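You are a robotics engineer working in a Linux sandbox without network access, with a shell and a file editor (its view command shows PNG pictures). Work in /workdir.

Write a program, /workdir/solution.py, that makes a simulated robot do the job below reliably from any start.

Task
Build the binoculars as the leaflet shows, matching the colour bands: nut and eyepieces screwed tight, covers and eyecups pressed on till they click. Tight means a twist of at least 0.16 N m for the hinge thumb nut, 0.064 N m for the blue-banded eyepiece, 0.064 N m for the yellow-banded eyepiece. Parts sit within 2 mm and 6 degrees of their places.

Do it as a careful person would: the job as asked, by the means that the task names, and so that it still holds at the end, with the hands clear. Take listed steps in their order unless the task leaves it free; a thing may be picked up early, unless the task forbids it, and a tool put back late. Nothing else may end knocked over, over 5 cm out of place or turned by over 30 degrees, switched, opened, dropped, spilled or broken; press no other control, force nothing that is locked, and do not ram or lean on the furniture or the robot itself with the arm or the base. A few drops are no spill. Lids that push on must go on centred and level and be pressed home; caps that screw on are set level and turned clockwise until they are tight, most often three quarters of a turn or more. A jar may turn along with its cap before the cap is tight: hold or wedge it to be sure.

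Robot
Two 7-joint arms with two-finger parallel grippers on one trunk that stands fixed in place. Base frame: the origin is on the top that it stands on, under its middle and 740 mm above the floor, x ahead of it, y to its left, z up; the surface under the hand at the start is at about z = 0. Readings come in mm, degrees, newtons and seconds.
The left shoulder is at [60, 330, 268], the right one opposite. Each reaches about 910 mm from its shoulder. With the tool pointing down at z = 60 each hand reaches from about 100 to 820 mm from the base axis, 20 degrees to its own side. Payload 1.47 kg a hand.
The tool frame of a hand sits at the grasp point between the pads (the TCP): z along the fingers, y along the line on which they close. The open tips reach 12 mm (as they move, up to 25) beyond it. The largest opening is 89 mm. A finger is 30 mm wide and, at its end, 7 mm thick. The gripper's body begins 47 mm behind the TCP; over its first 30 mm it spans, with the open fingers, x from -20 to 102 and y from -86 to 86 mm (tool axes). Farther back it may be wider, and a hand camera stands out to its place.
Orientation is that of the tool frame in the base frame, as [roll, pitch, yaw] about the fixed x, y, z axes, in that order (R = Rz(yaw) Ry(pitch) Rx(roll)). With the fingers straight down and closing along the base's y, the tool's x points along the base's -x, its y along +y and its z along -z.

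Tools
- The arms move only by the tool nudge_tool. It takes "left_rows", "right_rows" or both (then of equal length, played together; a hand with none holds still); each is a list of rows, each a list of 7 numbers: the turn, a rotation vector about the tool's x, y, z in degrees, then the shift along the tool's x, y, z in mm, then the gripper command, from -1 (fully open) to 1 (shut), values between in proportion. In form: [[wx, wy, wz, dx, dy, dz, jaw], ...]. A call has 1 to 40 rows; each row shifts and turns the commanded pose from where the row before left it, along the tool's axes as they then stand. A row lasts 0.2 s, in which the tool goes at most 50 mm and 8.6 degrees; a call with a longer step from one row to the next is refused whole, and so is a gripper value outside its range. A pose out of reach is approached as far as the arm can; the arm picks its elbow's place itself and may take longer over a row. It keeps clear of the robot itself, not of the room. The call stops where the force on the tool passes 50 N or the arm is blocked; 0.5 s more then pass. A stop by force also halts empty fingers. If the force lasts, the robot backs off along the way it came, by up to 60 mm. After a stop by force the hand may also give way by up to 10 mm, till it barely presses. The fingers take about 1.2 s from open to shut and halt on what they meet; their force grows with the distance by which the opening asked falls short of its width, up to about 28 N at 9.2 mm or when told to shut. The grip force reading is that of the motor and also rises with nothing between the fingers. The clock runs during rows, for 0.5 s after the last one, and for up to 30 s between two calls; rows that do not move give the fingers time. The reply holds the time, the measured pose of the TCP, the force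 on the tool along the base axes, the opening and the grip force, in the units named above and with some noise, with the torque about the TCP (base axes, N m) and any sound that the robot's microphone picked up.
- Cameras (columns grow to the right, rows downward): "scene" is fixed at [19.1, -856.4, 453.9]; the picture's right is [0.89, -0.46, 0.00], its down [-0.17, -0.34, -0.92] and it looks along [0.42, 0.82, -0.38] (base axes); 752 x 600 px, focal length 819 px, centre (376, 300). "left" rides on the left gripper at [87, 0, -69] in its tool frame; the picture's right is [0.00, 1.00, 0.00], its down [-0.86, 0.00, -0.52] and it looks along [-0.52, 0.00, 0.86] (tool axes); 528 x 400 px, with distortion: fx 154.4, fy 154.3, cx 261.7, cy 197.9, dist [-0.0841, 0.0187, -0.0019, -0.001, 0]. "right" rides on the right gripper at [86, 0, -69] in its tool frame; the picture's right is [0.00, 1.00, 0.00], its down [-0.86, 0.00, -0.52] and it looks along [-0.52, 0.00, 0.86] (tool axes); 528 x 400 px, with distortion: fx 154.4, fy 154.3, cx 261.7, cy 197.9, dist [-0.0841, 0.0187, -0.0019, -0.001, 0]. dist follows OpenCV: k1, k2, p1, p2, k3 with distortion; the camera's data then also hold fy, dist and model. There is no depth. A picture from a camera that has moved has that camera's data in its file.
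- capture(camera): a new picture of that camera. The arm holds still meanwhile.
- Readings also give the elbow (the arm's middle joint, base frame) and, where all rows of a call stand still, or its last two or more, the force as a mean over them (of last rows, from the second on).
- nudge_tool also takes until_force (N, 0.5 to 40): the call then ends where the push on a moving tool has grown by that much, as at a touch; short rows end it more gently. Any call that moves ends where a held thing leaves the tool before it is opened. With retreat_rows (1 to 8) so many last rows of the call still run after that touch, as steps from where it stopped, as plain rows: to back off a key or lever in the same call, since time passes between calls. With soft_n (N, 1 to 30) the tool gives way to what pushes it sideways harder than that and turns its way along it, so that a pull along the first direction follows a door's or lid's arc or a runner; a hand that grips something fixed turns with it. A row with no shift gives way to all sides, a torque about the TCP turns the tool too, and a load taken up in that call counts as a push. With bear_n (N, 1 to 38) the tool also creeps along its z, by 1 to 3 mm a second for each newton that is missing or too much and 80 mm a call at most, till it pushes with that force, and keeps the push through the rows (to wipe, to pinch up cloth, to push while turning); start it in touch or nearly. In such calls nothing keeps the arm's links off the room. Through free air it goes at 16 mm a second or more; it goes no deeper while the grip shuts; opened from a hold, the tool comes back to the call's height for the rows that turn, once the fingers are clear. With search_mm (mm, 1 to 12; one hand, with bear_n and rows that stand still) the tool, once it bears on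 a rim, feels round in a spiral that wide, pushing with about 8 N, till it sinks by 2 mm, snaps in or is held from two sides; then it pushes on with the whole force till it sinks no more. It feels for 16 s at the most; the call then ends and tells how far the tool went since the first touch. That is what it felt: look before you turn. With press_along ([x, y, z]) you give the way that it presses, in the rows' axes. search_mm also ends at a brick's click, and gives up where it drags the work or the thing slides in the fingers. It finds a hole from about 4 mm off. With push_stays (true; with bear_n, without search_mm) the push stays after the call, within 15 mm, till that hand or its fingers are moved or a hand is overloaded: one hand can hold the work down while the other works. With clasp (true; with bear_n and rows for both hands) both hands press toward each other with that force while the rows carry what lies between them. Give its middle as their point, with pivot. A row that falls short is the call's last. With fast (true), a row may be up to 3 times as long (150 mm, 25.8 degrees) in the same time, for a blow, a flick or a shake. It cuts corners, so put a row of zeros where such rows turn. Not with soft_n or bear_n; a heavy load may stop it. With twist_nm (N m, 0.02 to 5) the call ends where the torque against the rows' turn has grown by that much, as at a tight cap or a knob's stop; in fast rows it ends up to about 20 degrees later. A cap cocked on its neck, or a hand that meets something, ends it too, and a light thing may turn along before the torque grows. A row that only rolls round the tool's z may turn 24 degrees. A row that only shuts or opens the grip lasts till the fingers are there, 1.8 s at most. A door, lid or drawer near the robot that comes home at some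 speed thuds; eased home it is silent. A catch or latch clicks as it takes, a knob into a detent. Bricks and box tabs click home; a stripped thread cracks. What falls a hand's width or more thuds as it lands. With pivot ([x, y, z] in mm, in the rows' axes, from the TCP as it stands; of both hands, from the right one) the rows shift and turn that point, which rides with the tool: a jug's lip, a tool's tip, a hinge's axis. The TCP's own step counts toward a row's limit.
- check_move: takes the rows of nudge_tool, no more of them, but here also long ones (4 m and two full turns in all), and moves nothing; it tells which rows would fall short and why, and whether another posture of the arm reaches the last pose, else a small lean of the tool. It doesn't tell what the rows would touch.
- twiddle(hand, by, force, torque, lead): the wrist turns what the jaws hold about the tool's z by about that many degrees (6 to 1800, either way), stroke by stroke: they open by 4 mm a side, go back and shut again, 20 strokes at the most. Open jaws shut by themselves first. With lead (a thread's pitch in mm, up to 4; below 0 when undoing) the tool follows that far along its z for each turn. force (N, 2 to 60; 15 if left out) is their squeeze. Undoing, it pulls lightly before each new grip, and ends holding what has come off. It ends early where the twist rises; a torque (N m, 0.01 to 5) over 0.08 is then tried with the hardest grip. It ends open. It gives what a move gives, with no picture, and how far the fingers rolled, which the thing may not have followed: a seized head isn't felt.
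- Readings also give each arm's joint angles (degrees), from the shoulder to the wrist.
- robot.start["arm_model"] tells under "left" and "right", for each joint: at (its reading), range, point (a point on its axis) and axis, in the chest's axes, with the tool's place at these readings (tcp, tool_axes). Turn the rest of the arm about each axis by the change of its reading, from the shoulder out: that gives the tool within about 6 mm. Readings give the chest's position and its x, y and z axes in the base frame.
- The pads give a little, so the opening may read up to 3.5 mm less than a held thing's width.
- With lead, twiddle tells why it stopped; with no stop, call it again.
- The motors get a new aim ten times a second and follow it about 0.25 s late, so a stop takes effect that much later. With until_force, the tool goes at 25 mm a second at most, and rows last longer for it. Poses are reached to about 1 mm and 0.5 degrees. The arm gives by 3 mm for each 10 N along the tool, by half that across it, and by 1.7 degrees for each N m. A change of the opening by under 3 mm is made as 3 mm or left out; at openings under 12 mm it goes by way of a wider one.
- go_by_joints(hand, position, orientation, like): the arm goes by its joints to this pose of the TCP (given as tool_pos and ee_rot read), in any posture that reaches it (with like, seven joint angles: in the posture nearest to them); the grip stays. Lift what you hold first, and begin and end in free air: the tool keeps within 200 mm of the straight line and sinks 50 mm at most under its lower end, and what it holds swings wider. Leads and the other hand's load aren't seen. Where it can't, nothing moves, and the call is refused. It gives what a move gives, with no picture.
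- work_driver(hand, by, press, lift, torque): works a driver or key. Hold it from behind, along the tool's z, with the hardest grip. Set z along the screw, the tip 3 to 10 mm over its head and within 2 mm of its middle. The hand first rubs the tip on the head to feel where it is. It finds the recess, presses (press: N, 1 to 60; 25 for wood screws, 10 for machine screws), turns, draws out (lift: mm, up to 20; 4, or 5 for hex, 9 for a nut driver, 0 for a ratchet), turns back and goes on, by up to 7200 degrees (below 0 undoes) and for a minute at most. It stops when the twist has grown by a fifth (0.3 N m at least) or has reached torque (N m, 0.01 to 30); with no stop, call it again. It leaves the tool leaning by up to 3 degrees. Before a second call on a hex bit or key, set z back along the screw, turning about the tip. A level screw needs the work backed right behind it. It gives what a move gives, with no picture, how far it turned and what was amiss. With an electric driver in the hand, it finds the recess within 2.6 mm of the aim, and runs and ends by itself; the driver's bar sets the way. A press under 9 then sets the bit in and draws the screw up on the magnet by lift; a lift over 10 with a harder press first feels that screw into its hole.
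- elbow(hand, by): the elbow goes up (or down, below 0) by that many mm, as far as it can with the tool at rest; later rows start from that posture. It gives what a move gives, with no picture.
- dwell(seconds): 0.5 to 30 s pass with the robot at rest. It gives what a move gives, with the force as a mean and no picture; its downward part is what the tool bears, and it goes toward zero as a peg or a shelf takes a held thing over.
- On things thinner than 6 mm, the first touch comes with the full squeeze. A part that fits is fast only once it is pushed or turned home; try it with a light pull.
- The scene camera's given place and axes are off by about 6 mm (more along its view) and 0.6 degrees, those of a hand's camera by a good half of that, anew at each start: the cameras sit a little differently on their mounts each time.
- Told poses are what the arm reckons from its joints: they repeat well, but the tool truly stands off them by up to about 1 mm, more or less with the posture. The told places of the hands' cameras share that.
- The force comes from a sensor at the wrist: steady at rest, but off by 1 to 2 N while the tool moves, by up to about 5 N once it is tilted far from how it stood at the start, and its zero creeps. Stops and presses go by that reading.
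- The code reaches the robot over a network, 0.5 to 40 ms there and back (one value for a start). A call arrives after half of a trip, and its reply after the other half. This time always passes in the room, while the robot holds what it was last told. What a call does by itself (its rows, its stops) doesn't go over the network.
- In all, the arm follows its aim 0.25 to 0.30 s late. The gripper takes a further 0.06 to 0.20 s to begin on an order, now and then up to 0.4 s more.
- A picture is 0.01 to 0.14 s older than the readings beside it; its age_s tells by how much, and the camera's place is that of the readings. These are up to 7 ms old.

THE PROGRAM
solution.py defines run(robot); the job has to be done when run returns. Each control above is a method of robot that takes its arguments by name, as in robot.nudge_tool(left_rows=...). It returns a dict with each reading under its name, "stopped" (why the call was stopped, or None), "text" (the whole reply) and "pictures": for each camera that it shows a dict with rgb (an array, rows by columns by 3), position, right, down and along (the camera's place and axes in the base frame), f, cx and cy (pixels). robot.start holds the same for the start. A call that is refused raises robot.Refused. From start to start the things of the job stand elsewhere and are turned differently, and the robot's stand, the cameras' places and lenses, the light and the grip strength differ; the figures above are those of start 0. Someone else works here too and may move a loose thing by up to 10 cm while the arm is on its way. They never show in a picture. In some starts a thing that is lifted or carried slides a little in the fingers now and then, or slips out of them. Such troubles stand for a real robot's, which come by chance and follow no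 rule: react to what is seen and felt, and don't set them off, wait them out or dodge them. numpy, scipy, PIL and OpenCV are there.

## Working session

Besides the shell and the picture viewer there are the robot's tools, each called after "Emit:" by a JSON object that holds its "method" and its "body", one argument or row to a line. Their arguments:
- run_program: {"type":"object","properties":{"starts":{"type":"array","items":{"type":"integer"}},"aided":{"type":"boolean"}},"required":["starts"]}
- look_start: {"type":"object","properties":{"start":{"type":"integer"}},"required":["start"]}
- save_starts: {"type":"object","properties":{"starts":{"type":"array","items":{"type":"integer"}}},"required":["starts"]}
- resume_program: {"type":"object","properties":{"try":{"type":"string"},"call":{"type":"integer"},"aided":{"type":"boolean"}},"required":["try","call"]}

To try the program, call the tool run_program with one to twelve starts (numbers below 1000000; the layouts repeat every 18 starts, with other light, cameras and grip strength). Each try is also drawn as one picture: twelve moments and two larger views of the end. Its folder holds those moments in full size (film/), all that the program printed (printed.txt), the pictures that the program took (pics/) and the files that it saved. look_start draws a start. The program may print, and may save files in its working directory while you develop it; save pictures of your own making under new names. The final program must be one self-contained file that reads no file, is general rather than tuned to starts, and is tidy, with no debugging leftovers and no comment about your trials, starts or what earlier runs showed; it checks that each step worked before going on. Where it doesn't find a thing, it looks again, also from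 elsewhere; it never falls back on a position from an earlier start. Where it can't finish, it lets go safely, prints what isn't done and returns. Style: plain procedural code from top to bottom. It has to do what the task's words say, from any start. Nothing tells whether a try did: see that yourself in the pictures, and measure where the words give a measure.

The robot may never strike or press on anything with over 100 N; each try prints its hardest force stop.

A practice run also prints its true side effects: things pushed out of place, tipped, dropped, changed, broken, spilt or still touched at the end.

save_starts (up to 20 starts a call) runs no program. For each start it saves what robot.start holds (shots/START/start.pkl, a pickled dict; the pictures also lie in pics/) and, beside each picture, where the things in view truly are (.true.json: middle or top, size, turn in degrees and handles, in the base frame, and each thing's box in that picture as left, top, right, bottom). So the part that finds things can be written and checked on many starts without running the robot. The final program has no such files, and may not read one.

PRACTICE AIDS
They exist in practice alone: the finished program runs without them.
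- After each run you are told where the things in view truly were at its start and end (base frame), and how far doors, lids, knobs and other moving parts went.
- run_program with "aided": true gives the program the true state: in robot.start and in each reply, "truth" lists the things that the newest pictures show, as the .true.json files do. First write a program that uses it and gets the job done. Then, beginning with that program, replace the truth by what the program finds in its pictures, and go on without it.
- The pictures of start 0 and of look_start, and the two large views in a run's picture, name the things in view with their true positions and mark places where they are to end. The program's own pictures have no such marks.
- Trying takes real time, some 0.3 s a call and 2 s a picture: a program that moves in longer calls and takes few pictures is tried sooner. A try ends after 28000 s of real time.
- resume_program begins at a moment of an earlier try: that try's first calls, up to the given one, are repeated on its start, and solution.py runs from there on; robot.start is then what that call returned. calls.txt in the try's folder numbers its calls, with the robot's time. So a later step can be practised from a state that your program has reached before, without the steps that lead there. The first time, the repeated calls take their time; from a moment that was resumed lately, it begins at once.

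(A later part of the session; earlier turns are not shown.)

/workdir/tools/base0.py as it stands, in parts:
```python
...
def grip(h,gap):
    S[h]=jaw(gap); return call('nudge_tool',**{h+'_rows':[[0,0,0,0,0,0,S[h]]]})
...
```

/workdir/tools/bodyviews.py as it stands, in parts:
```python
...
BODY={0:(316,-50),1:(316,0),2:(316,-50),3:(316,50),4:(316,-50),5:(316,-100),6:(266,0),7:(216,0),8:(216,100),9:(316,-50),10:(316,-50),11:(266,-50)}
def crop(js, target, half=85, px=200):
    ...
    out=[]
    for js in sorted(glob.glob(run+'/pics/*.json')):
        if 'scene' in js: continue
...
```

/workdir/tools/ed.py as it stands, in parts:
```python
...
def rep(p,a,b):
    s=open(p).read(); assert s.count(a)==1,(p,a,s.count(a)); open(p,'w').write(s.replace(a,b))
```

View /workdir/v/bv.png

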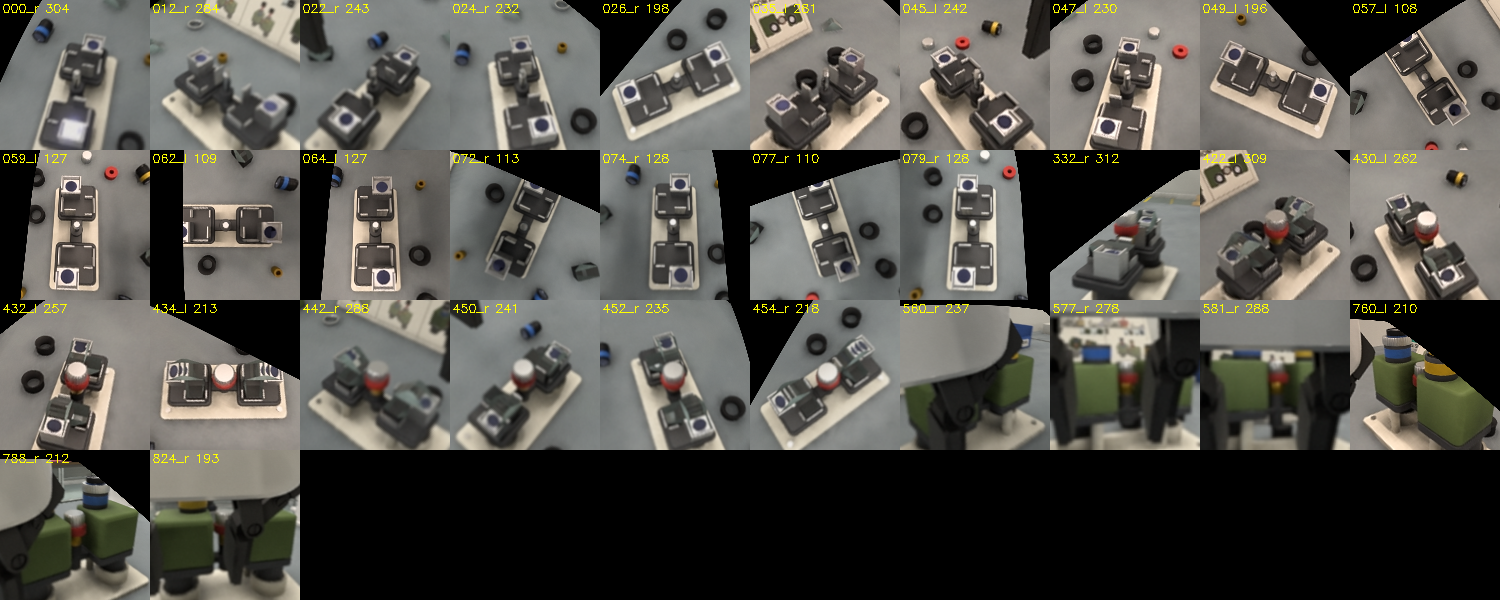

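```bash
cd /workdir && cat src/i_fit.py
```

```text
# ---------------------------------------------------------------- fitting the parts

# In the leaflet's order: the kind, where its foot comes to rest by the hinge pin, and the height at which it enters.
STEPS = [("collar", (0, 0, 72), 105), ("red ring", (0, 0, 86), 105), ("nut", (0, 0, 103.3), 105),
         ("mounted prism", (-1.2, 35.8, 63), 89), ("mounted prism", (-1.2, -35.8, 63), 89),
         ("bare prism", (9, 45.8, 83), 88), ("bare prism", (9, -45.8, 83), 88),
         ("blue cover", (0, 46, 59.2), 104), ("yellow cover", (0, -46, 59.2), 104),
         ("blue eyepiece", (-11, 36, 123), 129), ("yellow eyepiece", (-11, -36, 123), 129),
         ("dioptre ring", (-11, 36, 129), 146), ("dioptre ring", (-11, -36, 129), 146),
         ("eyecup", (-11, 36, 141), 146), ("eyecup", (-11, -36, 141), 146)]
# How far above its seat a part may seem to rest, having slid in the fingers, without being caught on a rim.
SLACK = {"collar": 12, "red ring": 12, "nut": 1.1, "mounted prism": 3.8, "bare prism": 1.7, "blue cover": 20, "yellow cover": 20,
         "blue eyepiece": 6.3, "yellow eyepiece": 6.3, "dioptre ring": 7, "eyecup": 1.8}
# Where the finger tips rest on a fitted part: x and z from its seat, their opening, and the hand's heading or its opposite.
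TOPS = {"collar": (0, 14, 13, 90), "red ring": (0, 10, 16, 90), "nut": (0, 6.7, 14, 90), "mounted prism": (-15, 20, 0, 90),
        "bare prism": (0, 20, 0, 90), "blue cover": (0, 52, 45, 41), "yellow cover": (0, 52, 45, -41),
        "blue eyepiece": (0, 23, 14, 90), "yellow eyepiece": (0, 23, 14, 90), "dioptre ring": (0, 9, 28, 90), "eyecup": (0, 18, 24, 90)}
SEARCH = ([np.zeros(3)] + [0.9 * toward(angle) for angle in (225, 345, 105, 165, 285, 45)]
          + [1.7 * toward(225 + 108 * k) for k in range(10)])


def seat_point(hand, seat):
    place, turn = state["pin"][hand]
    return place + about("z", turn) @ seat


def has_catch(kind):
    return "cover" in kind or kind == "eyecup"


def travel(kind):
    return THREADS[kind][1] if kind in THREADS else 0


def feel_in(grip, position, axes, depth):
    """Lowers the held part into its seat, trying beside where it catches on a rim; tells whether it got in."""
    hand, slack = grip["hand"], SLACK[grip["part"]["kind"]]
    if feel_to(hand, position + (depth + 4) * UP, axes):
        return False
    for offset, next_offset in zip(SEARCH, SEARCH[1:] + SEARCH[:1]):
        touched = feel_to(hand, position + offset - 4 * UP, axes, step=1, force=2.5)
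        touch = tool_pose(hand)[0]
        if not holds(grip) or not slack < touch[2] - position[2] < depth + 5:
            return touched and holds(grip) and touch[2] - position[2] < slack
        if feel_to(hand, touch + 9 * UP, axes, step=1.5, force=2.5):
            return False
        follow(hand, [((position + next_offset) * [1, 1, 0] + (touch[2] + 9) * UP, axes)], rest=1)
    return False


def give_way(hand, seat, zero):
    """The sideways shift, in the tool's axes, that eases the tilting load on the cover's catch under a seat."""
    load, (position, axes) = wrench(hand) - zero, tool_pose(hand)
    lever = position - seat_point(hand, [0, 46 * np.sign(seat[1]), 58])
    sideways = np.cross(1000 * load[3:] + np.cross(lever, load[:3]), UP) / lever[2]
    return axes.T @ np.clip(sideways / 3.3, -1, 1)


def tighten(hand, tight, zero):
    """Turns on in small steps while the twist stays up; tells whether it came well over what counts as tight."""
    twists = []
    while len(twists) < 4 or len(twists) < 12 and twists[-1] > 0.6 * tight:
        nudge(hand, [[0, 0, 2, 0, 0, 0]])
        twists.append((wrench(hand) - zero)[5])
        if twists[-1] > tight + max(0.4 * tight, 0.035):
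            return True
    return np.mean(twists[-4:]) > tight + 0.02


def screw_tight(grip, seat, zero):
    """Turns the held part clockwise stroke by stroke, following it down its thread; tells whether it came tight."""
    hand, (lead, travel_in, step, tight) = grip["hand"], THREADS[grip["part"]["kind"]]
    start, rolled = tool_pose(hand)[0], 0.0
    for _ in range(60):
        if lead * rolled / 360 > travel_in + 2 * lead:
            break
        room = reading(hand, "joint angles")[6] * SIDE[hand] + ROLL_RANGE
        if room < 30:
            set_gap(hand, grip["width"] + 9)
            nudge(hand, [[0, 0, -(2 * ROLL_RANGE - room) / 13, 0, 0, 0]] * 13)
            follow(hand, [(start - min(lead * rolled / 360, travel_in) * UP, attitude(angles_of(tool_pose(hand)[1])[0]))])
            zero = wrench(hand)
            if not close_on(grip):
                return False
            continue
        depths = np.minimum(lead * (rolled + step * np.arange(min(int(room / step), 12) + 1)) / 360, travel_in)
        rows = [np.r_[0, 0, 0, give_way(hand, seat, zero)]] + [[0, 0, step, 0, 0, sink] for sink in np.diff(depths)]
        resisted = nudge(hand, rows, twist_nm=max(tight / 2, 0.05))
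        rolled += room - reading(hand, "joint angles")[6] * SIDE[hand] - ROLL_RANGE
        if (resisted or (wrench(hand) - zero)[5] > tight) and tighten(hand, tight, zero):
            return True
    return False


def push(hand, seat, force, clicks):
    """Pushes down in stages, up to a force or till so many catches have taken, and eases off the way it came."""
    zero, shifts = wrench(hand), []
    while len(shifts) < 24 and (wrench(hand) - zero)[2] < force and state["clicks"] < clicks:
        down = min(2.0, (force + 2 - (wrench(hand) - zero)[2]) / 3.3)
        shifts.append(np.r_[0, 0, 0, give_way(hand, seat, zero) + [0, 0, down]])
        nudge(hand, [shifts[-1] / 2] * 2)
    if shifts:
        nudge(hand, [-0.8 * shift for shift in shifts[::-1]])
        state["aim"][hand] = tool_pose(hand)


def touch_top(hand, kind, seat):
    """Rests the finger tips on the top of a part in its seat; gives how much higher than a fitted one it stands."""
    x, z, gap, heading = TOPS[kind]
    position = seat_point(hand, seat + [x, 0, z]) + tip_reach(gap) * UP
    axes = attitude(min((heading, heading + 180), key=lambda side: easy_posture(hand, position, attitude(side))[1]
                        + abs(wrap(side - angles_of(tool_pose(hand)[1])[0])) / 360))
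    set_gap(hand, gap)
    way = empty_way(hand, position + 24 * UP, axes)
    if reachable(hand, way) and not follow(hand, way) and not feel_to(hand, position + 5 * UP, axes, step=3):
        feel_to(hand, position - 6 * UP, axes, step=1, force=2.5)
    return tool_pose(hand)[0][2] - position[2]


def back_off(hand):
    position, axes = tool_pose(hand)
    for _ in range(2):
        if not follow(hand, [(position + 3 * UP, axes), (position + 45 * UP, axes)], step=15):
            break


def press_home(hand, kind, seat, clicks):
    """Feels a part's top and, while a click is missing, presses on it; gives how much too high it stood."""
    for _ in range(3):
        height = touch_top(hand, kind, seat)
        if abs(height) < 4:
            push(hand, seat, 40, clicks)
        back_off(hand)
        if state["clicks"] >= clicks or abs(height) >= 4:
            break
    return height


def grip_again(grip, position, axes):
    hand = grip["hand"]
    set_gap(hand, grip["gap"])
    if not follow(hand, empty_way(hand, position + 45 * UP, axes)) and not feel_to(hand, position, axes, step=3) and close_on(grip):
        return True
    let_go(grip)
    return False


def comes_off(grip, clear):
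    """Pulls the held part lightly upward, past the height at which it is clear of its seat; tells whether it followed."""
    position, axes = tool_pose(grip["hand"])
    return not feel_to(grip["hand"], position + max(clear - position[2], 10) * UP, axes, step=1.5, force=2.5) and loaded(grip)


def fit_held(grip, seat, entry):
    """Brings the held part to its seat, fastens it and feels how it stands; tells whether it is fitted.

    A part that isn't right is taken off again if it is loose, and else fastened once more.
    """
    hand, kind, depth = grip["hand"], grip["part"]["kind"], entry - seat[2]
    for _, axes in seat_attitudes(hand, kind, grip["spec"], seat):
        position = seat_point(hand, seat) - axes @ grip["held"][0]
        if holds(grip):
            there = carry_over(grip, position, axes)
            if there or not loaded(grip) and outside(20, tool_pose(hand)[0] - position) < 0:
                break
    else:
        return False
    zero, clicks = wrench(hand), state["clicks"] + has_catch(kind)
    seated = holds(grip) and feel_in(grip, position, axes, depth)
    for attempt in range(3):
        if not seated and loaded(grip) and comes_off(grip, position[2] + depth + 4):
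            grip["came_off"] = True
            return False
        tight = kind not in THREADS or holds(grip) and screw_tight(grip, seat, zero)
        if seated and has_catch(kind) and tool_pose(hand)[0][2] < position[2] + 3:
            push(hand, seat, 18 if "cover" in kind else 5, clicks)
        let_go(grip)
        height = press_home(hand, kind, seat, clicks)
        if tight and abs(height) < 2.2 and (state["clicks"] >= clicks or not has_catch(kind) or attempt == 2):
            return True
        if attempt == 2 or height < -4 or not grip_again(grip, position + (height - travel(kind)) * UP, axes):
            return False
        seated = False


def suspect_upside_down(grip, failed):
    """Takes a held part that goes on only one way up to be upside down each second time that it has come off again."""
    part, (origin, axes) = grip["part"], grip["held"]
    one_way = part["kind"] in THREADS or part["kind"] == "eyecup"
    if one_way and "came_off" in grip and sum("came_off" in old for old in failed) % 2:
        grip["held"] = origin + SIZES[part["kind"]][2] * axes[:, 2], axes @ about("y", INVERTED)
        part["pitch"] = INVERTED


def do_step(kind, seat, entry):
    """Fits a part of this kind, shoving, moving or turning it first where needed; tells whether it is in place."""
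    failed, looks, changes = [], 0, 0
    for _ in range(26):
        grip = choose_grip(kind, seat, failed)
        seen = grip is not None and look_at(grip)
        changes = changes + 1 if seen and outdated(grip) else 0
        if changes in (1, 2):
            continue
        known = False
        if seen and not changes and grip["purpose"] == "shove":
            known = grip["moved"] = shove(grip)
        elif seen and not changes and take(grip):
            if grip["purpose"] == "seat" and fit_held(grip, seat, entry):
                state["parts"] = [part for part in state["parts"] if part is not grip["part"]]
                state["fitted"].append({"kind": kind, "place": state["body"] + seat - travel(kind) * UP, "pitch": STANDING, "roll": 0,
                                        "heading": 90 * (kind == "bare prism"), "hand": grip["hand"]})
                return True
            suspect_upside_down(grip, failed)
            known = loaded(grip) and put_down(grip, seat)
        if grip and not (known and grip["moved"] and grip["purpose"] != "seat"):
            failed.append(grip)
        if not known:
            looks, changes = looks + 1, 0
            if looks > 7:
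                break
            take_stock(look_round(looks))
    return False


def all_catches_hold():
    """Where a catch was heard to spring open, presses on the eyecups, and so on the covers under them, once more."""
    catches = sum(has_catch(kind) for kind, _, _ in STEPS)
    for part, (kind, seat, _) in list(zip(state["fitted"], STEPS))[::-1]:
        if kind == "eyecup" and state["clicks"] < catches and make_ready(part["hand"]):
            press_home(part["hand"], kind, np.array(seat), catches)
    return state["clicks"] >= catches


def run(robot):
    state.update(robot=robot, reply=robot.start, jaw=dict.fromkeys(SIDE, -1.0), mount_error=dict.fromkeys(SIDE, np.zeros(6)),
                 body=np.zeros(3), pin={}, parts=[], fitted=[], misses=[], spots=[], clicks=0,
                 furniture=np.clip(2.4 * (MAP[..., 0] - 390), 140, 272))
    state.update(aim={hand: tool_pose(hand) for hand in SIDE}, mount={hand: nominal_mount(hand) for hand in SIDE})
    if get_bearings():
        for kind, seat, entry in STEPS:
            if not do_step(kind, np.array(seat, float), entry):
                break
    missing = [kind + " not fitted" for kind, _, _ in STEPS[len(state["fitted"]):]]
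    if not missing and not all_catches_hold():
        missing = ["a cover or an eyecup not heard to click"]
    for hand in nearest_hand_first():
        park(hand, tuck=0)
    print("Not done: " + ", ".join(missing) if missing else "The binoculars are built.")
```

```bash
cd /workdir && cat > tools/bodyall.py <<'EOF'
import sys, glob, json, os, numpy as np, cv2
sys.path.insert(0,'tools')
from bodyviews import crop, BODY
exec(open('tools/bodies.py').read())
rows=[]
for run in sys.argv[1:]:
    n=int(run.split('start')[1]); L=n%18; out=[]
    for js in sorted(glob.glob(run+'/pics/*.json'),key=lambda s:int(os.path.basename(s).split('_')[0])):
        k=int(os.path.basename(js).split('_')[0])
        if 'scene' in js or k<300: continue
        r=crop(js,np.array([*BODY[L],100.]),px=150)
        if r and r[0]<420:
            im=r[1]; cv2.putText(im,'%d #%d'%(n,k),(2,12),0,.4,(0,255,255),1); out.append(im)
    if len(out)>10: out=[out[i] for i in np.linspace(0,len(out)-1,10).round().astype(int)]
    while len(out)<10: out.append(np.zeros((150,150,3),np.uint8))
    rows.append(np.hstack(out))
cv2.imwrite('v/bv.png',np.vstack(rows))
EOF
cat > tools/bodies.py <<'EOF'
EOF
python3 tools/bodyall.py runs/047_start50[46789] runs/047_start510 && cp v/bv.png v/bv1.png; python3 tools/bodyall.py runs/047_start51[1-5] && cp v/bv.png v/bv2.png
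sed -n 1,140p src/h_take.py
```

```text
# ---------------------------------------------------------------- looking round

# Camera places over the left half of the table, and the hand's heading there; the right hand mirrors them.
SURVEY = ((170, 150, 195), (240, 440, 240), (350, 280, 225), (400, 400, 350), (410, 120, 0), (290, 130, 20), (270, -20, 330))
BODY_VIEWS = ((90, 0, 200), (0, 25, 215), (270, 0, 200), (180, -25, 215))


def view_from(hand, eye, heading, rest=0):
    axes = attitude(heading)
    position = eye - axes @ CAMERA_ON_TOOL
    follow(hand, empty_way(hand, position, axes) + [(position, axes)], rest=rest)
    return aim(take_view(hand))


def nearest_hand_first():
    return sorted(SIDE, key=lambda hand: abs(tool_pose(hand)[0][1]))


def make_ready(hand):
    """Gives a hand the table to itself; tells whether the other one is out of its way."""
    alone = park(OTHER[hand], tuck=52)
    if tangled(hand) and alone:
        park(hand, tuck=0)
    return alone


def look_round(attempt):
    """Views of the whole table; each attempt looks from somewhat different places."""
    shift = 25 * toward(120 * attempt) * (attempt > 0) + (280 + 15 * (attempt % 2)) * UP
    views = []
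    for hand in nearest_hand_first():
        if tool_pose(hand)[0][2] < 200:
            get_clear(hand)
        if make_ready(hand):
            set_gap(hand, FULL_GAP)
            views += [view_from(hand, shift + [x, y * SIDE[hand], 0], heading * SIDE[hand]) for x, y, heading in SURVEY]
    return views


def calibrate(hand, views):
    make_ready(hand)
    for turn in (0, 20, -20):
        close = [view_from(hand, state["body"] + [0, y * SIDE[hand], z], (heading + turn) * SIDE[hand], rest=3)
                 for heading, y, z in BODY_VIEWS]
        if fit_mount(hand, close, views):
            return True
    return False


def take_stock(views):
    """Lists the loose parts that are still needed and maps what else stands on the table."""
    maps = {height: top_map(views, height, tall_things()) for height in (LOW_MAP, HIGH_MAP)}
    wanted = [kind for kind, _, _ in STEPS[len(state["fitted"]):]]
    views = [with_slopes(view) for view in views]
    state["parts"] = [sharpen(part, views) for part in find_parts({height: maps[height][0] for height in maps}, wanted)]
    state["furniture"] = find_furniture(*maps[LOW_MAP])


def get_bearings():
    """Finds the stand, the leaflet and the parts, and lets each arm measure the body for itself."""
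    for attempt in range(3):
        views = look_round(attempt)
        if find_stand_and_leaflet(views) and all(calibrate(hand, views) for hand in nearest_hand_first()):
            find_stand_and_leaflet(views)
            state["body"] = np.mean([place for place, _ in state["pin"].values()], axis=0) * [1, 1, 0]
            take_stock(views)
            return True
    return False


# ---------------------------------------------------------------- taking and putting down

def lookout(grip):
    """The pose over a grip from which the camera sees the part well: steeply, past the body, and a bare prism from its side.

    Where the arm has no room for that, the hand looks from a little behind and above the grip itself.
    """
    def cost(price, position, axes):
        sight = np.linspace(part["place"], position + axes @ CAMERA_ON_TOOL, 30) - state["body"]
        hidden = ((outside((-44, 44, -89, 89), sight) < 0) & (sight[:, 2] < body_top())).any()
        return price + hidden + (robot_room(grip["hand"], position, axes) < 25) + easy_posture(grip["hand"], position, axes)[1]
    part, (heading, tilt, _) = grip["part"], angles_of(grip["axes"])
    position = part["place"] + (extent(part)[2] + 85) * UP
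    choices = [((0.5 + abs(turn) / 300) * (turn != 0), position, attitude(heading + turn, min(tilt, 0))) for turn in range(-120, 121, 60)]
    if part["kind"] == "bare prism":
        choices = [(0.3 * (abs(side) != 90), position, attitude(part["heading"] + side)) for side in (90, -90, 55, -55, 125, -125)]
    choices.append((0.6, position - 20 * UP - 70 * grip["axes"][:, 2] * [1, 1, 0], grip["axes"]))
    return min(choices, key=lambda choice: cost(*choice))[1:]


def choose_grip(kind, seat, failed):
    """The best grip that the arm can reach; those much like one that it couldn't are passed over."""
    blocked = []
    for grip in grips_in_order(kind, seat, failed):
        if any(old["hand"] == grip["hand"] and np.linalg.norm(old["position"] - grip["position"]) < 15
               and np.linalg.norm(spin_between(old["axes"], grip["axes"])) < 10 for old in blocked):
            continue
        way = [(grip["position"] + height * UP, grip["axes"]) for height in (70, 35, 0)]
        if grip["purpose"] == "shove":
            way.append((grip["position"] + grip["stroke"] * grip["ahead"], grip["axes"]))
        if make_ready(grip["hand"]) and reachable(grip["hand"], way_over(grip["hand"], *lookout(grip), open_points(grip)) + way):
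            return grip
        blocked.append(grip)
        if len(blocked) > 80:
            break
    return None


def close_view(grip):
    part = grip["part"]
    return with_slopes(take_view(grip["hand"]), [other for other in state["parts"]
                                                 if other is not part and footprint(other, part["place"]) < 90])


def look_at(grip):
    """Measures the part anew from close by; tells whether it is there.

    A standing bare prism shows well only from its side, so after a poor view of it the hand looks crosswise too.
    """
    hand, part, findings = grip["hand"], grip["part"], []
    clear_glass = part["kind"] == "bare prism" and part["pitch"] == STANDING
    set_gap(hand, grip["gap"])
    for turn in (0, 90)[:1 + clear_glass]:
        guess = dict(part, heading=part["heading"] + turn)
        way = way_over(hand, *lookout(dict(grip, part=guess)), open_points(grip))
        if turn and (findings[0][0]["support"] > 0.27 or not reachable(hand, way)):
            break
        if follow(hand, way, rest=2) and np.linalg.norm(tool_pose(hand)[0] - way[-1][0]) > 40:
            return False
        view = close_view(grip)
        findings.append((identify(guess, [view], 20, 40 if clear_glass else 180), view))
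    found, view = max(findings, key=lambda finding: finding[0]["support"])
    grip.update(view=view, pitch=part["pitch"])
    part.update(found)
    seen = part["support"] > (0.18 if part["kind"] == "bare prism" else 0.32)
    if not seen:
        state["misses"].append((part["kind"], part["place"]))
    return seen
```

View /workdir/v/bv1.png

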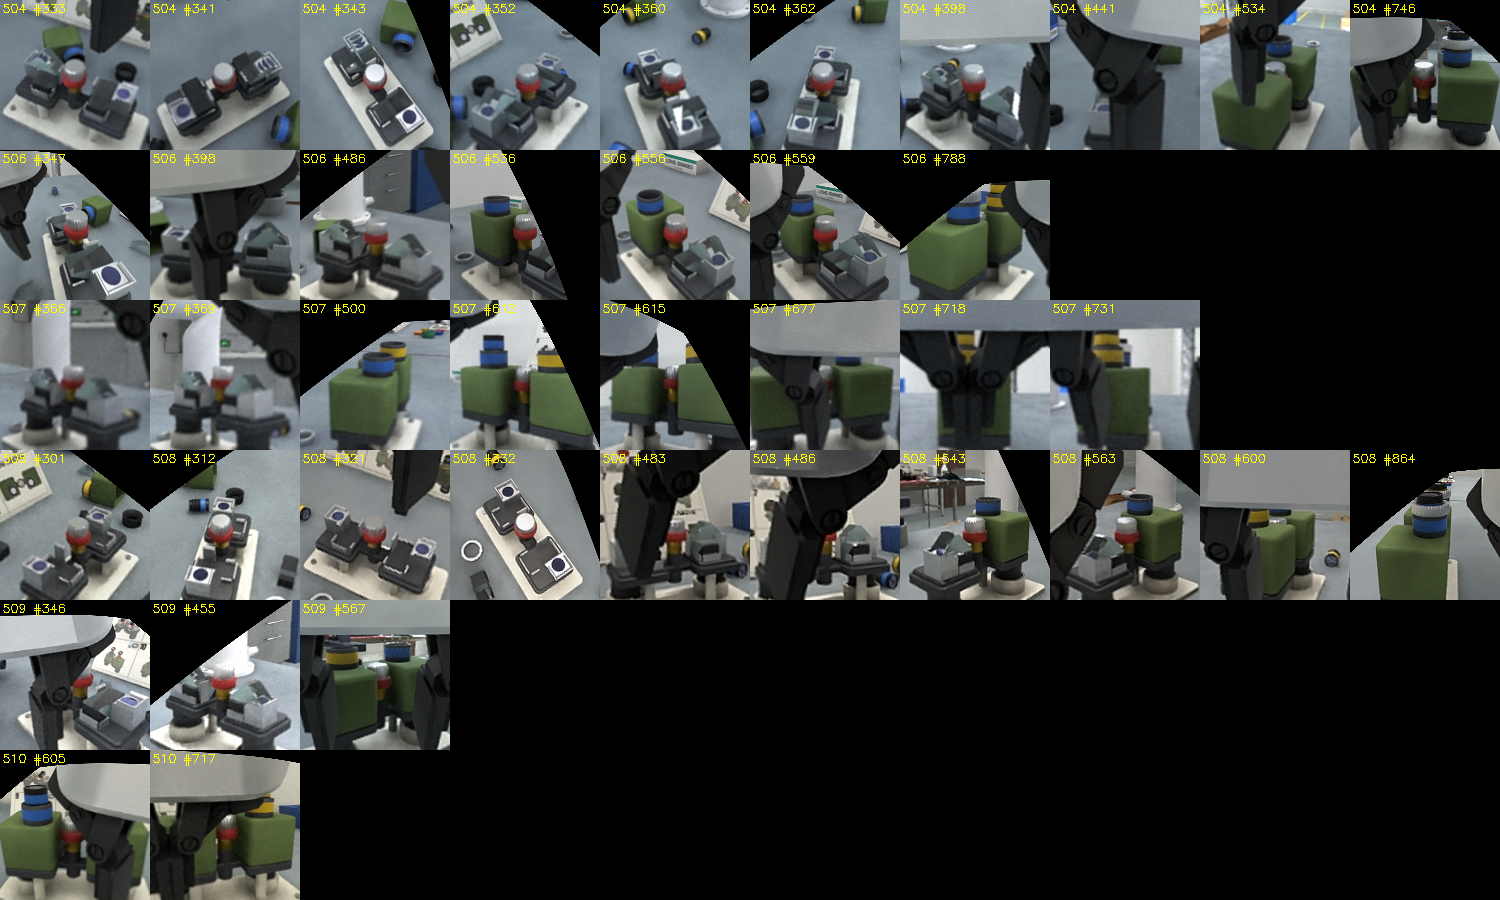

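View /workdir/v/bv2.png

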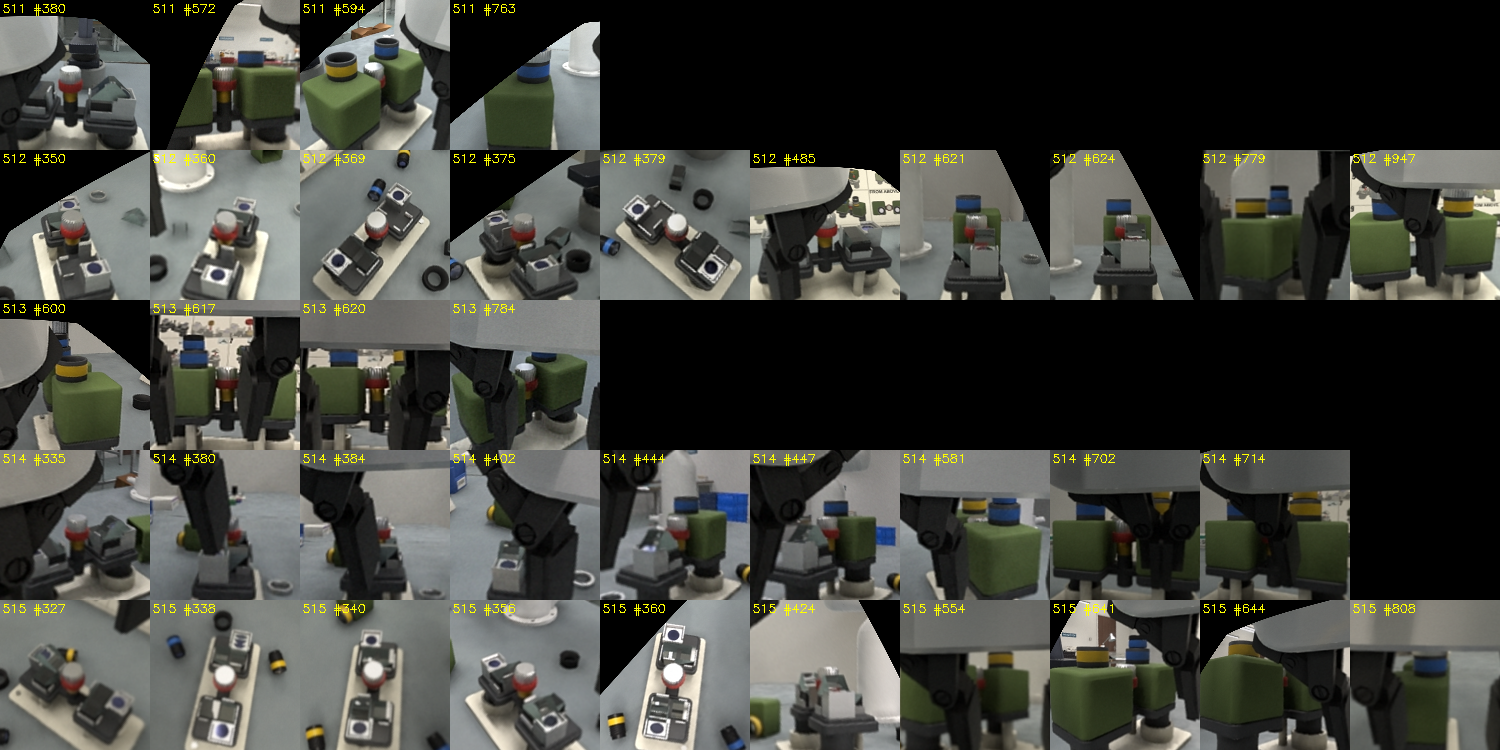

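```bash
cd /workdir && sed -n 140,264p src/h_take.py; sed -n 1,60p src/b_arm.py; cat tools/ed.py
```

```text
    return seen


def outdated(grip):
    """Tells whether the part has turned out to be too far from where and how the grip was planned."""
    now = replanned(grip)
    return (np.linalg.norm(now["position"] - grip["position"]) > 8 or np.linalg.norm(spin_between(now["axes"], grip["axes"])) > 15
            or grip["part"]["pitch"] != grip["pitch"])


def shut_gap(grip):
    """The opening to ask for when gripping: soft rubber is only squeezed a little."""
    return grip["width"] - 10 if grip["part"]["kind"] == "eyecup" else 0


def loaded(grip):
    """Tells whether the jaws are shut on something."""
    return reading(grip["hand"], "finger_gap") > 4 and reading(grip["hand"], "grasp_force") > 2.5


def holds(grip):
    """Tells whether the jaws are shut on something as wide as the part."""
    excess = reading(grip["hand"], "finger_gap") - grip["width"]
    return loaded(grip) and (-10 if shut_gap(grip) else -4.5) < excess < 2.5 + abs(grip["spec"][2]) / 2


def close_on(grip):
    set_gap(grip["hand"], shut_gap(grip))
    return holds(grip)


def let_go(grip):
    """Opens the jaws and lifts the hand till its fingers are clear of the part."""
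    hand = grip["hand"]
    set_gap(hand, grip["gap"])
    nudge(hand, [np.r_[0, 0, 0, step * state["aim"][hand][1][2]] for step in (3, 7, 15, 15, 15)])


def shove(grip):
    """Pushes a part along the table with the shut fingers; tells whether it got well on."""
    grip.update(replanned(grip))
    hand, position, axes, ahead = (grip[key] for key in ("hand", "position", "axes", "ahead"))
    if not fly(hand, way_over(hand, position, axes, open_points(grip))):
        return False
    for _ in range(0 if feel_to(hand, position, axes) else 6):
        before = tool_pose(hand)[0]
        if not feel_to(hand, position + (grip["stroke"] + 4) * ahead, axes, force=5) or (tool_pose(hand)[0] - before) @ ahead < 4:
            break
    gone = (tool_pose(hand)[0] - position) @ ahead - 4
    grip["part"]["place"] = grip["part"]["place"] + max(gone, 0) * ahead
    position = position * [1, 1, 0] + tool_pose(hand)[0] * UP
    follow(hand, [(position, axes), (position + (extent(grip["part"])[2] + 25) * UP, axes)], step=15)
    return gone > 15


def take(grip):
    """Looks at the part once more from just above and grips it; tells whether it is in the hand."""
    hand, part = grip["hand"], grip["part"]
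    grip.update(replanned(grip))
    hover, support = max(extent(part)[2] - grip["spec"][3], 0) + 18, part["support"]
    if (not fly(hand, way_over(hand, grip["position"], grip["axes"], open_points(grip)))
            or feel_to(hand, grip["position"] + hover * UP, grip["axes"], step=10)):
        return False
    part.update(measure(part, [grip["view"], close_view(grip)], 2.5, 4))
    grip.update(replanned(grip))
    if part["support"] < 0.65 * support or feel_to(hand, grip["position"] + (hover - 12) * UP, grip["axes"]):
        return False
    feel_to(hand, grip["position"], grip["axes"], step=3)
    if tool_pose(hand)[0][2] > grip["position"][2] + 2.5 or not close_on(grip):
        let_go(grip)
        return False
    grip["held"] = seat_in_hand(grip)
    return True


def seat_in_hand(grip):
    """Origin and axes of a freshly gripped part in the tool's frame: the jaws have centred and squared it."""
    part, (position, axes) = grip["part"], tool_pose(grip["hand"])
    if grip["spec"][2]:
        upright = grip_on(part, *grip["spec"][:2], 0, *grip["spec"][3:])
        position, axes = upright["position"] + abs(grip["spec"][2]) / 3 * UP, upright["axes"]
    heading = angles_of(axes)[0]
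    place = part["place"] + toward(heading + 90) * (toward(heading + 90) @ (position - part["place"]))
    origin, own_axes = part_pose(dict(part, place=place, heading=heading - grip["spec"][0] * (not is_round(part))))
    return axes.T @ (origin + state["pin"][grip["hand"]][0][2] * UP - position), axes.T @ own_axes


def loaded_way(grip, position, axes):
    length, width, height = SIZES[grip["part"]["kind"]]
    origin, own_axes = grip["held"]
    box = corners(-length / 2, length / 2, -width / 2, width / 2, 0, height, 12)
    points = np.vstack([hand_points(grip["width"], grip["width"]), origin + box @ own_axes.T])
    return way_over(grip["hand"], position, axes, points, grip["part"])


def carry_over(grip, position, axes):
    """Carries the held part till it hangs over a pose that the arm can reach; tells whether it got there."""
    hand, way = grip["hand"], loaded_way(grip, position, axes)
    lift = way[0][0][2] - tool_pose(hand)[0][2]
    if not reachable(hand, way + [(position, axes)]) or lift > 8 and rise(hand, min(lift, 15)):
        return False
    return not follow(hand, way, rest=2) and loaded(grip)


def put_down(grip, seat):
    """Sets the held part down on a free spot, else where it was; tells whether the list of parts has its place."""
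    hand, part = grip["hand"], grip["part"]
    spots = itertools.chain(itertools.islice(free_spots(grip, seat), 0, 90, 3), [(grip["position"], grip["axes"], part)])
    for position, axes, there in spots:
        if carry_over(grip, position, axes):
            if not feel_to(hand, position + 11 * UP, axes):
                feel_to(hand, position - 8 * UP, axes, step=1, force=2.5)
            if tool_pose(hand)[0][2] < position[2] + 18 and loaded(grip):
                in_order, grip["moved"] = holds(grip), there is not part
                let_go(grip)
                part.update(there)
                state["spots"].append((part["kind"], part["place"]))
                return in_order
            rise(hand, 60)
        if not loaded(grip):
            return False
    position, axes = tool_pose(hand)
    feel_to(hand, position * [1, 1, 0], axes, step=2, force=2.5)
    let_go(grip)
    return False

# ---------------------------------------------------------------- arms

JOINT_LOW = np.array([-170, -110, -170, 5, -170, -90, -165])
JOINT_HIGH = np.array([170, 112, 170, 172, 170, 172, 165])
ROLL_RANGE = 145
# Balls on the tool that stand for gripper, wrist and camera (x, y, z, radius), and the columns that stand for the two
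# shoulders and the parked arm's first link (x, y toward the hand's own side, lowest point, radius).
BALLS = np.array([[0, 0, -90, 56], [0, 0, -247, 36], [75, 0, -85, 20]])
COLUMNS = np.array([[60, 330, 225, 82], [60, -330, 225, 82], [134, -361, 225, 59]])


def shoulder(hand):
    return np.array([60.0, 330.0 * SIDE[hand], 268.0])


def tip_reach(gap):
    """How far the finger tips stand beyond the TCP at this opening."""
    return np.sqrt(55 ** 2 - (gap / 2 - 9) ** 2) - 30.04


def robot_room(hand, position, axes):
    """About how far the hand and its wrist stay from the shoulders."""
    offsets = (position + BALLS[:, None, :3] @ axes.T) * [1, SIDE[hand], 1] - COLUMNS[:, :3]
    offsets[..., 2] = np.minimum(offsets[..., 2], 0)
    return (np.linalg.norm(offsets, axis=-1) - COLUMNS[:, 3] - BALLS[:, 3:]).min()


def easy_posture(hand, position, axes):
    """The least strained joint angles for a tool pose and their strain, or (None, inf)."""
    sign = -SIDE[hand]
    q7 = np.tile(np.arange(-164, 165, 4.0), 4)
    fold, flip = np.repeat([[1, 1, -1, -1], [1, -1, 1, -1]], len(q7) // 4, axis=1)
    roll, z7 = np.radians(sign * q7)[:, None], axes[:, 2]
    x6 = np.sin(roll) * axes[:, 1] - np.cos(roll) * axes[:, 0]
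    span = position - 246.8 * z7 + 76 * x6 - shoulder(hand)
    length, line = np.linalg.norm(span, axis=1), unit(span)
    upper, fore = np.hypot(293, 52.5), np.hypot(342.5, 77.5)
    bend = (length ** 2 - upper ** 2 - fore ** 2) / (2 * upper * fore)
    q4 = np.arccos(np.clip(bend, -1, 1)) + np.arctan2(52.5, 293) + np.arctan2(77.5, 342.5)
    sideways, forward = dot(line, x6), dot(line, z7)
    lean = (342.5 + 293 * np.cos(q4) + 52.5 * np.sin(q4)) / length / np.maximum(np.hypot(sideways, forward), 1e-9)
    pitch = (np.arctan2(sideways, forward) + fold * np.arccos(np.clip(lean, -1, 1)))[:, None]
    z4 = np.cos(pitch) * z7 + np.sin(pitch) * x6
    x4 = unit(line - dot(line, z4)[:, None] * z4) * np.sign(52.5 * np.cos(q4) - 293 * np.sin(q4) - 77.5)[:, None]
    y4 = np.cross(z4, x4)
    z3 = np.cos(q4)[:, None] * z4 - np.sin(q4)[:, None] * x4
    y2, y6 = unit(np.cross(UP, z3)) * flip[:, None], np.cross(z7, x6)
    joints = np.c_[sign * angle_about(np.array([0.0, 1.0, 0.0]), y2, UP), angle_about(UP, z3, y2),
                   sign * angle_about(y2, y4, z3), np.degrees(q4), sign * angle_about(y4, y6, z4),
                   angle_about(z4, z7, y6), q7]
    joints = joints[(abs(bend) < 1) & (abs(lean) < 1) & np.all((joints > JOINT_LOW) & (joints < JOINT_HIGH), axis=1)]
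    if not len(joints):
        return None, np.inf
    margin = np.minimum(joints - JOINT_LOW, JOINT_HIGH - joints)
    swivel = joints[:, 2] * np.minimum(abs(joints[:, 1]) / 15, 1)
    strain = (swivel / 60) ** 2 + (joints[:, 4] / 90) ** 2 + (np.maximum(1 - margin / 20, 0) ** 2).sum(1)
    return joints[np.argmin(strain)], strain.min() + max(1 - robot_room(hand, position, axes) / 35, 0) ** 2


def sub(p,a,b,new):
    s=open(p).read(); i=s.index(a); j=s.index(b,i) if b else len(s); open(p,'w').write(s[:i]+new+s[j:])
def rep(p,a,b):
    s=open(p).read(); assert s.count(a)==1,(p,a,s.count(a)); open(p,'w').write(s.replace(a,b))
```

```bash
cd /workdir && cp -r src src_047 && python3 - <<'EOF'
import sys; sys.path.insert(0,'tools')
from ed import rep
p='src/i_fit.py'
rep(p,'''def do_step(kind, seat, entry):
''','''def mishap(grip, seen, known):
    """Words for why a try at a part came to nothing."""
    if not seen:
        return "wasn't where it had been seen" if grip else "wasn't found within reach"
    if "held" not in grip:
        return "couldn't be taken"
    return "had to be set down again" if known else "got out of the fingers"


def do_step(kind, seat, entry):
''')
rep(p,'''        if grip and not (known and grip["moved"] and grip["purpose"] != "seat"):
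            failed.append(grip)
''','''        if not (known and grip["moved"] and grip["purpose"] != "seat"):
            print(f"The {kind} {mishap(grip, seen, known)}.")
            failed += [grip] if grip else []
''')
EOF
./mk.sh final && diff solution_047_final.py solution.py; grep -n '"moved"' solution.py
```

```text
1667 solution.py
1603a1604,1612
> def mishap(grip, seen, known):
>     """Words for why a try at a part came to nothing."""
>     if not seen:
>         return "wasn't where it had been seen" if grip else "wasn't found within reach"
>     if "held" not in grip:
>         return "couldn't be taken"
>     return "had to be set down again" if known else "got out of the fingers"
> 
> 
1624,1625c1633,1635
<         if grip and not (known and grip["moved"] and grip["purpose"] != "seat"):
<             failed.append(grip)
---
>         if not (known and grip["moved"] and grip["purpose"] != "seat"):
>             print(f"The {kind} {mishap(grip, seen, known)}.")
>             failed += [grip] if grip else []
1396:                in_order, grip["moved"] = holds(grip), there is not part
1624:            known = grip["moved"] = shove(grip)
1633:        if not (known and grip["moved"] and grip["purpose"] != "seat"):
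```

```bash
cd /workdir && ls runs | tail -2 && cat src/*.py | cmp - solution.py && echo "solution.py is the final build"
```

```text
047_start514
047_start515
solution.py is the final build
```

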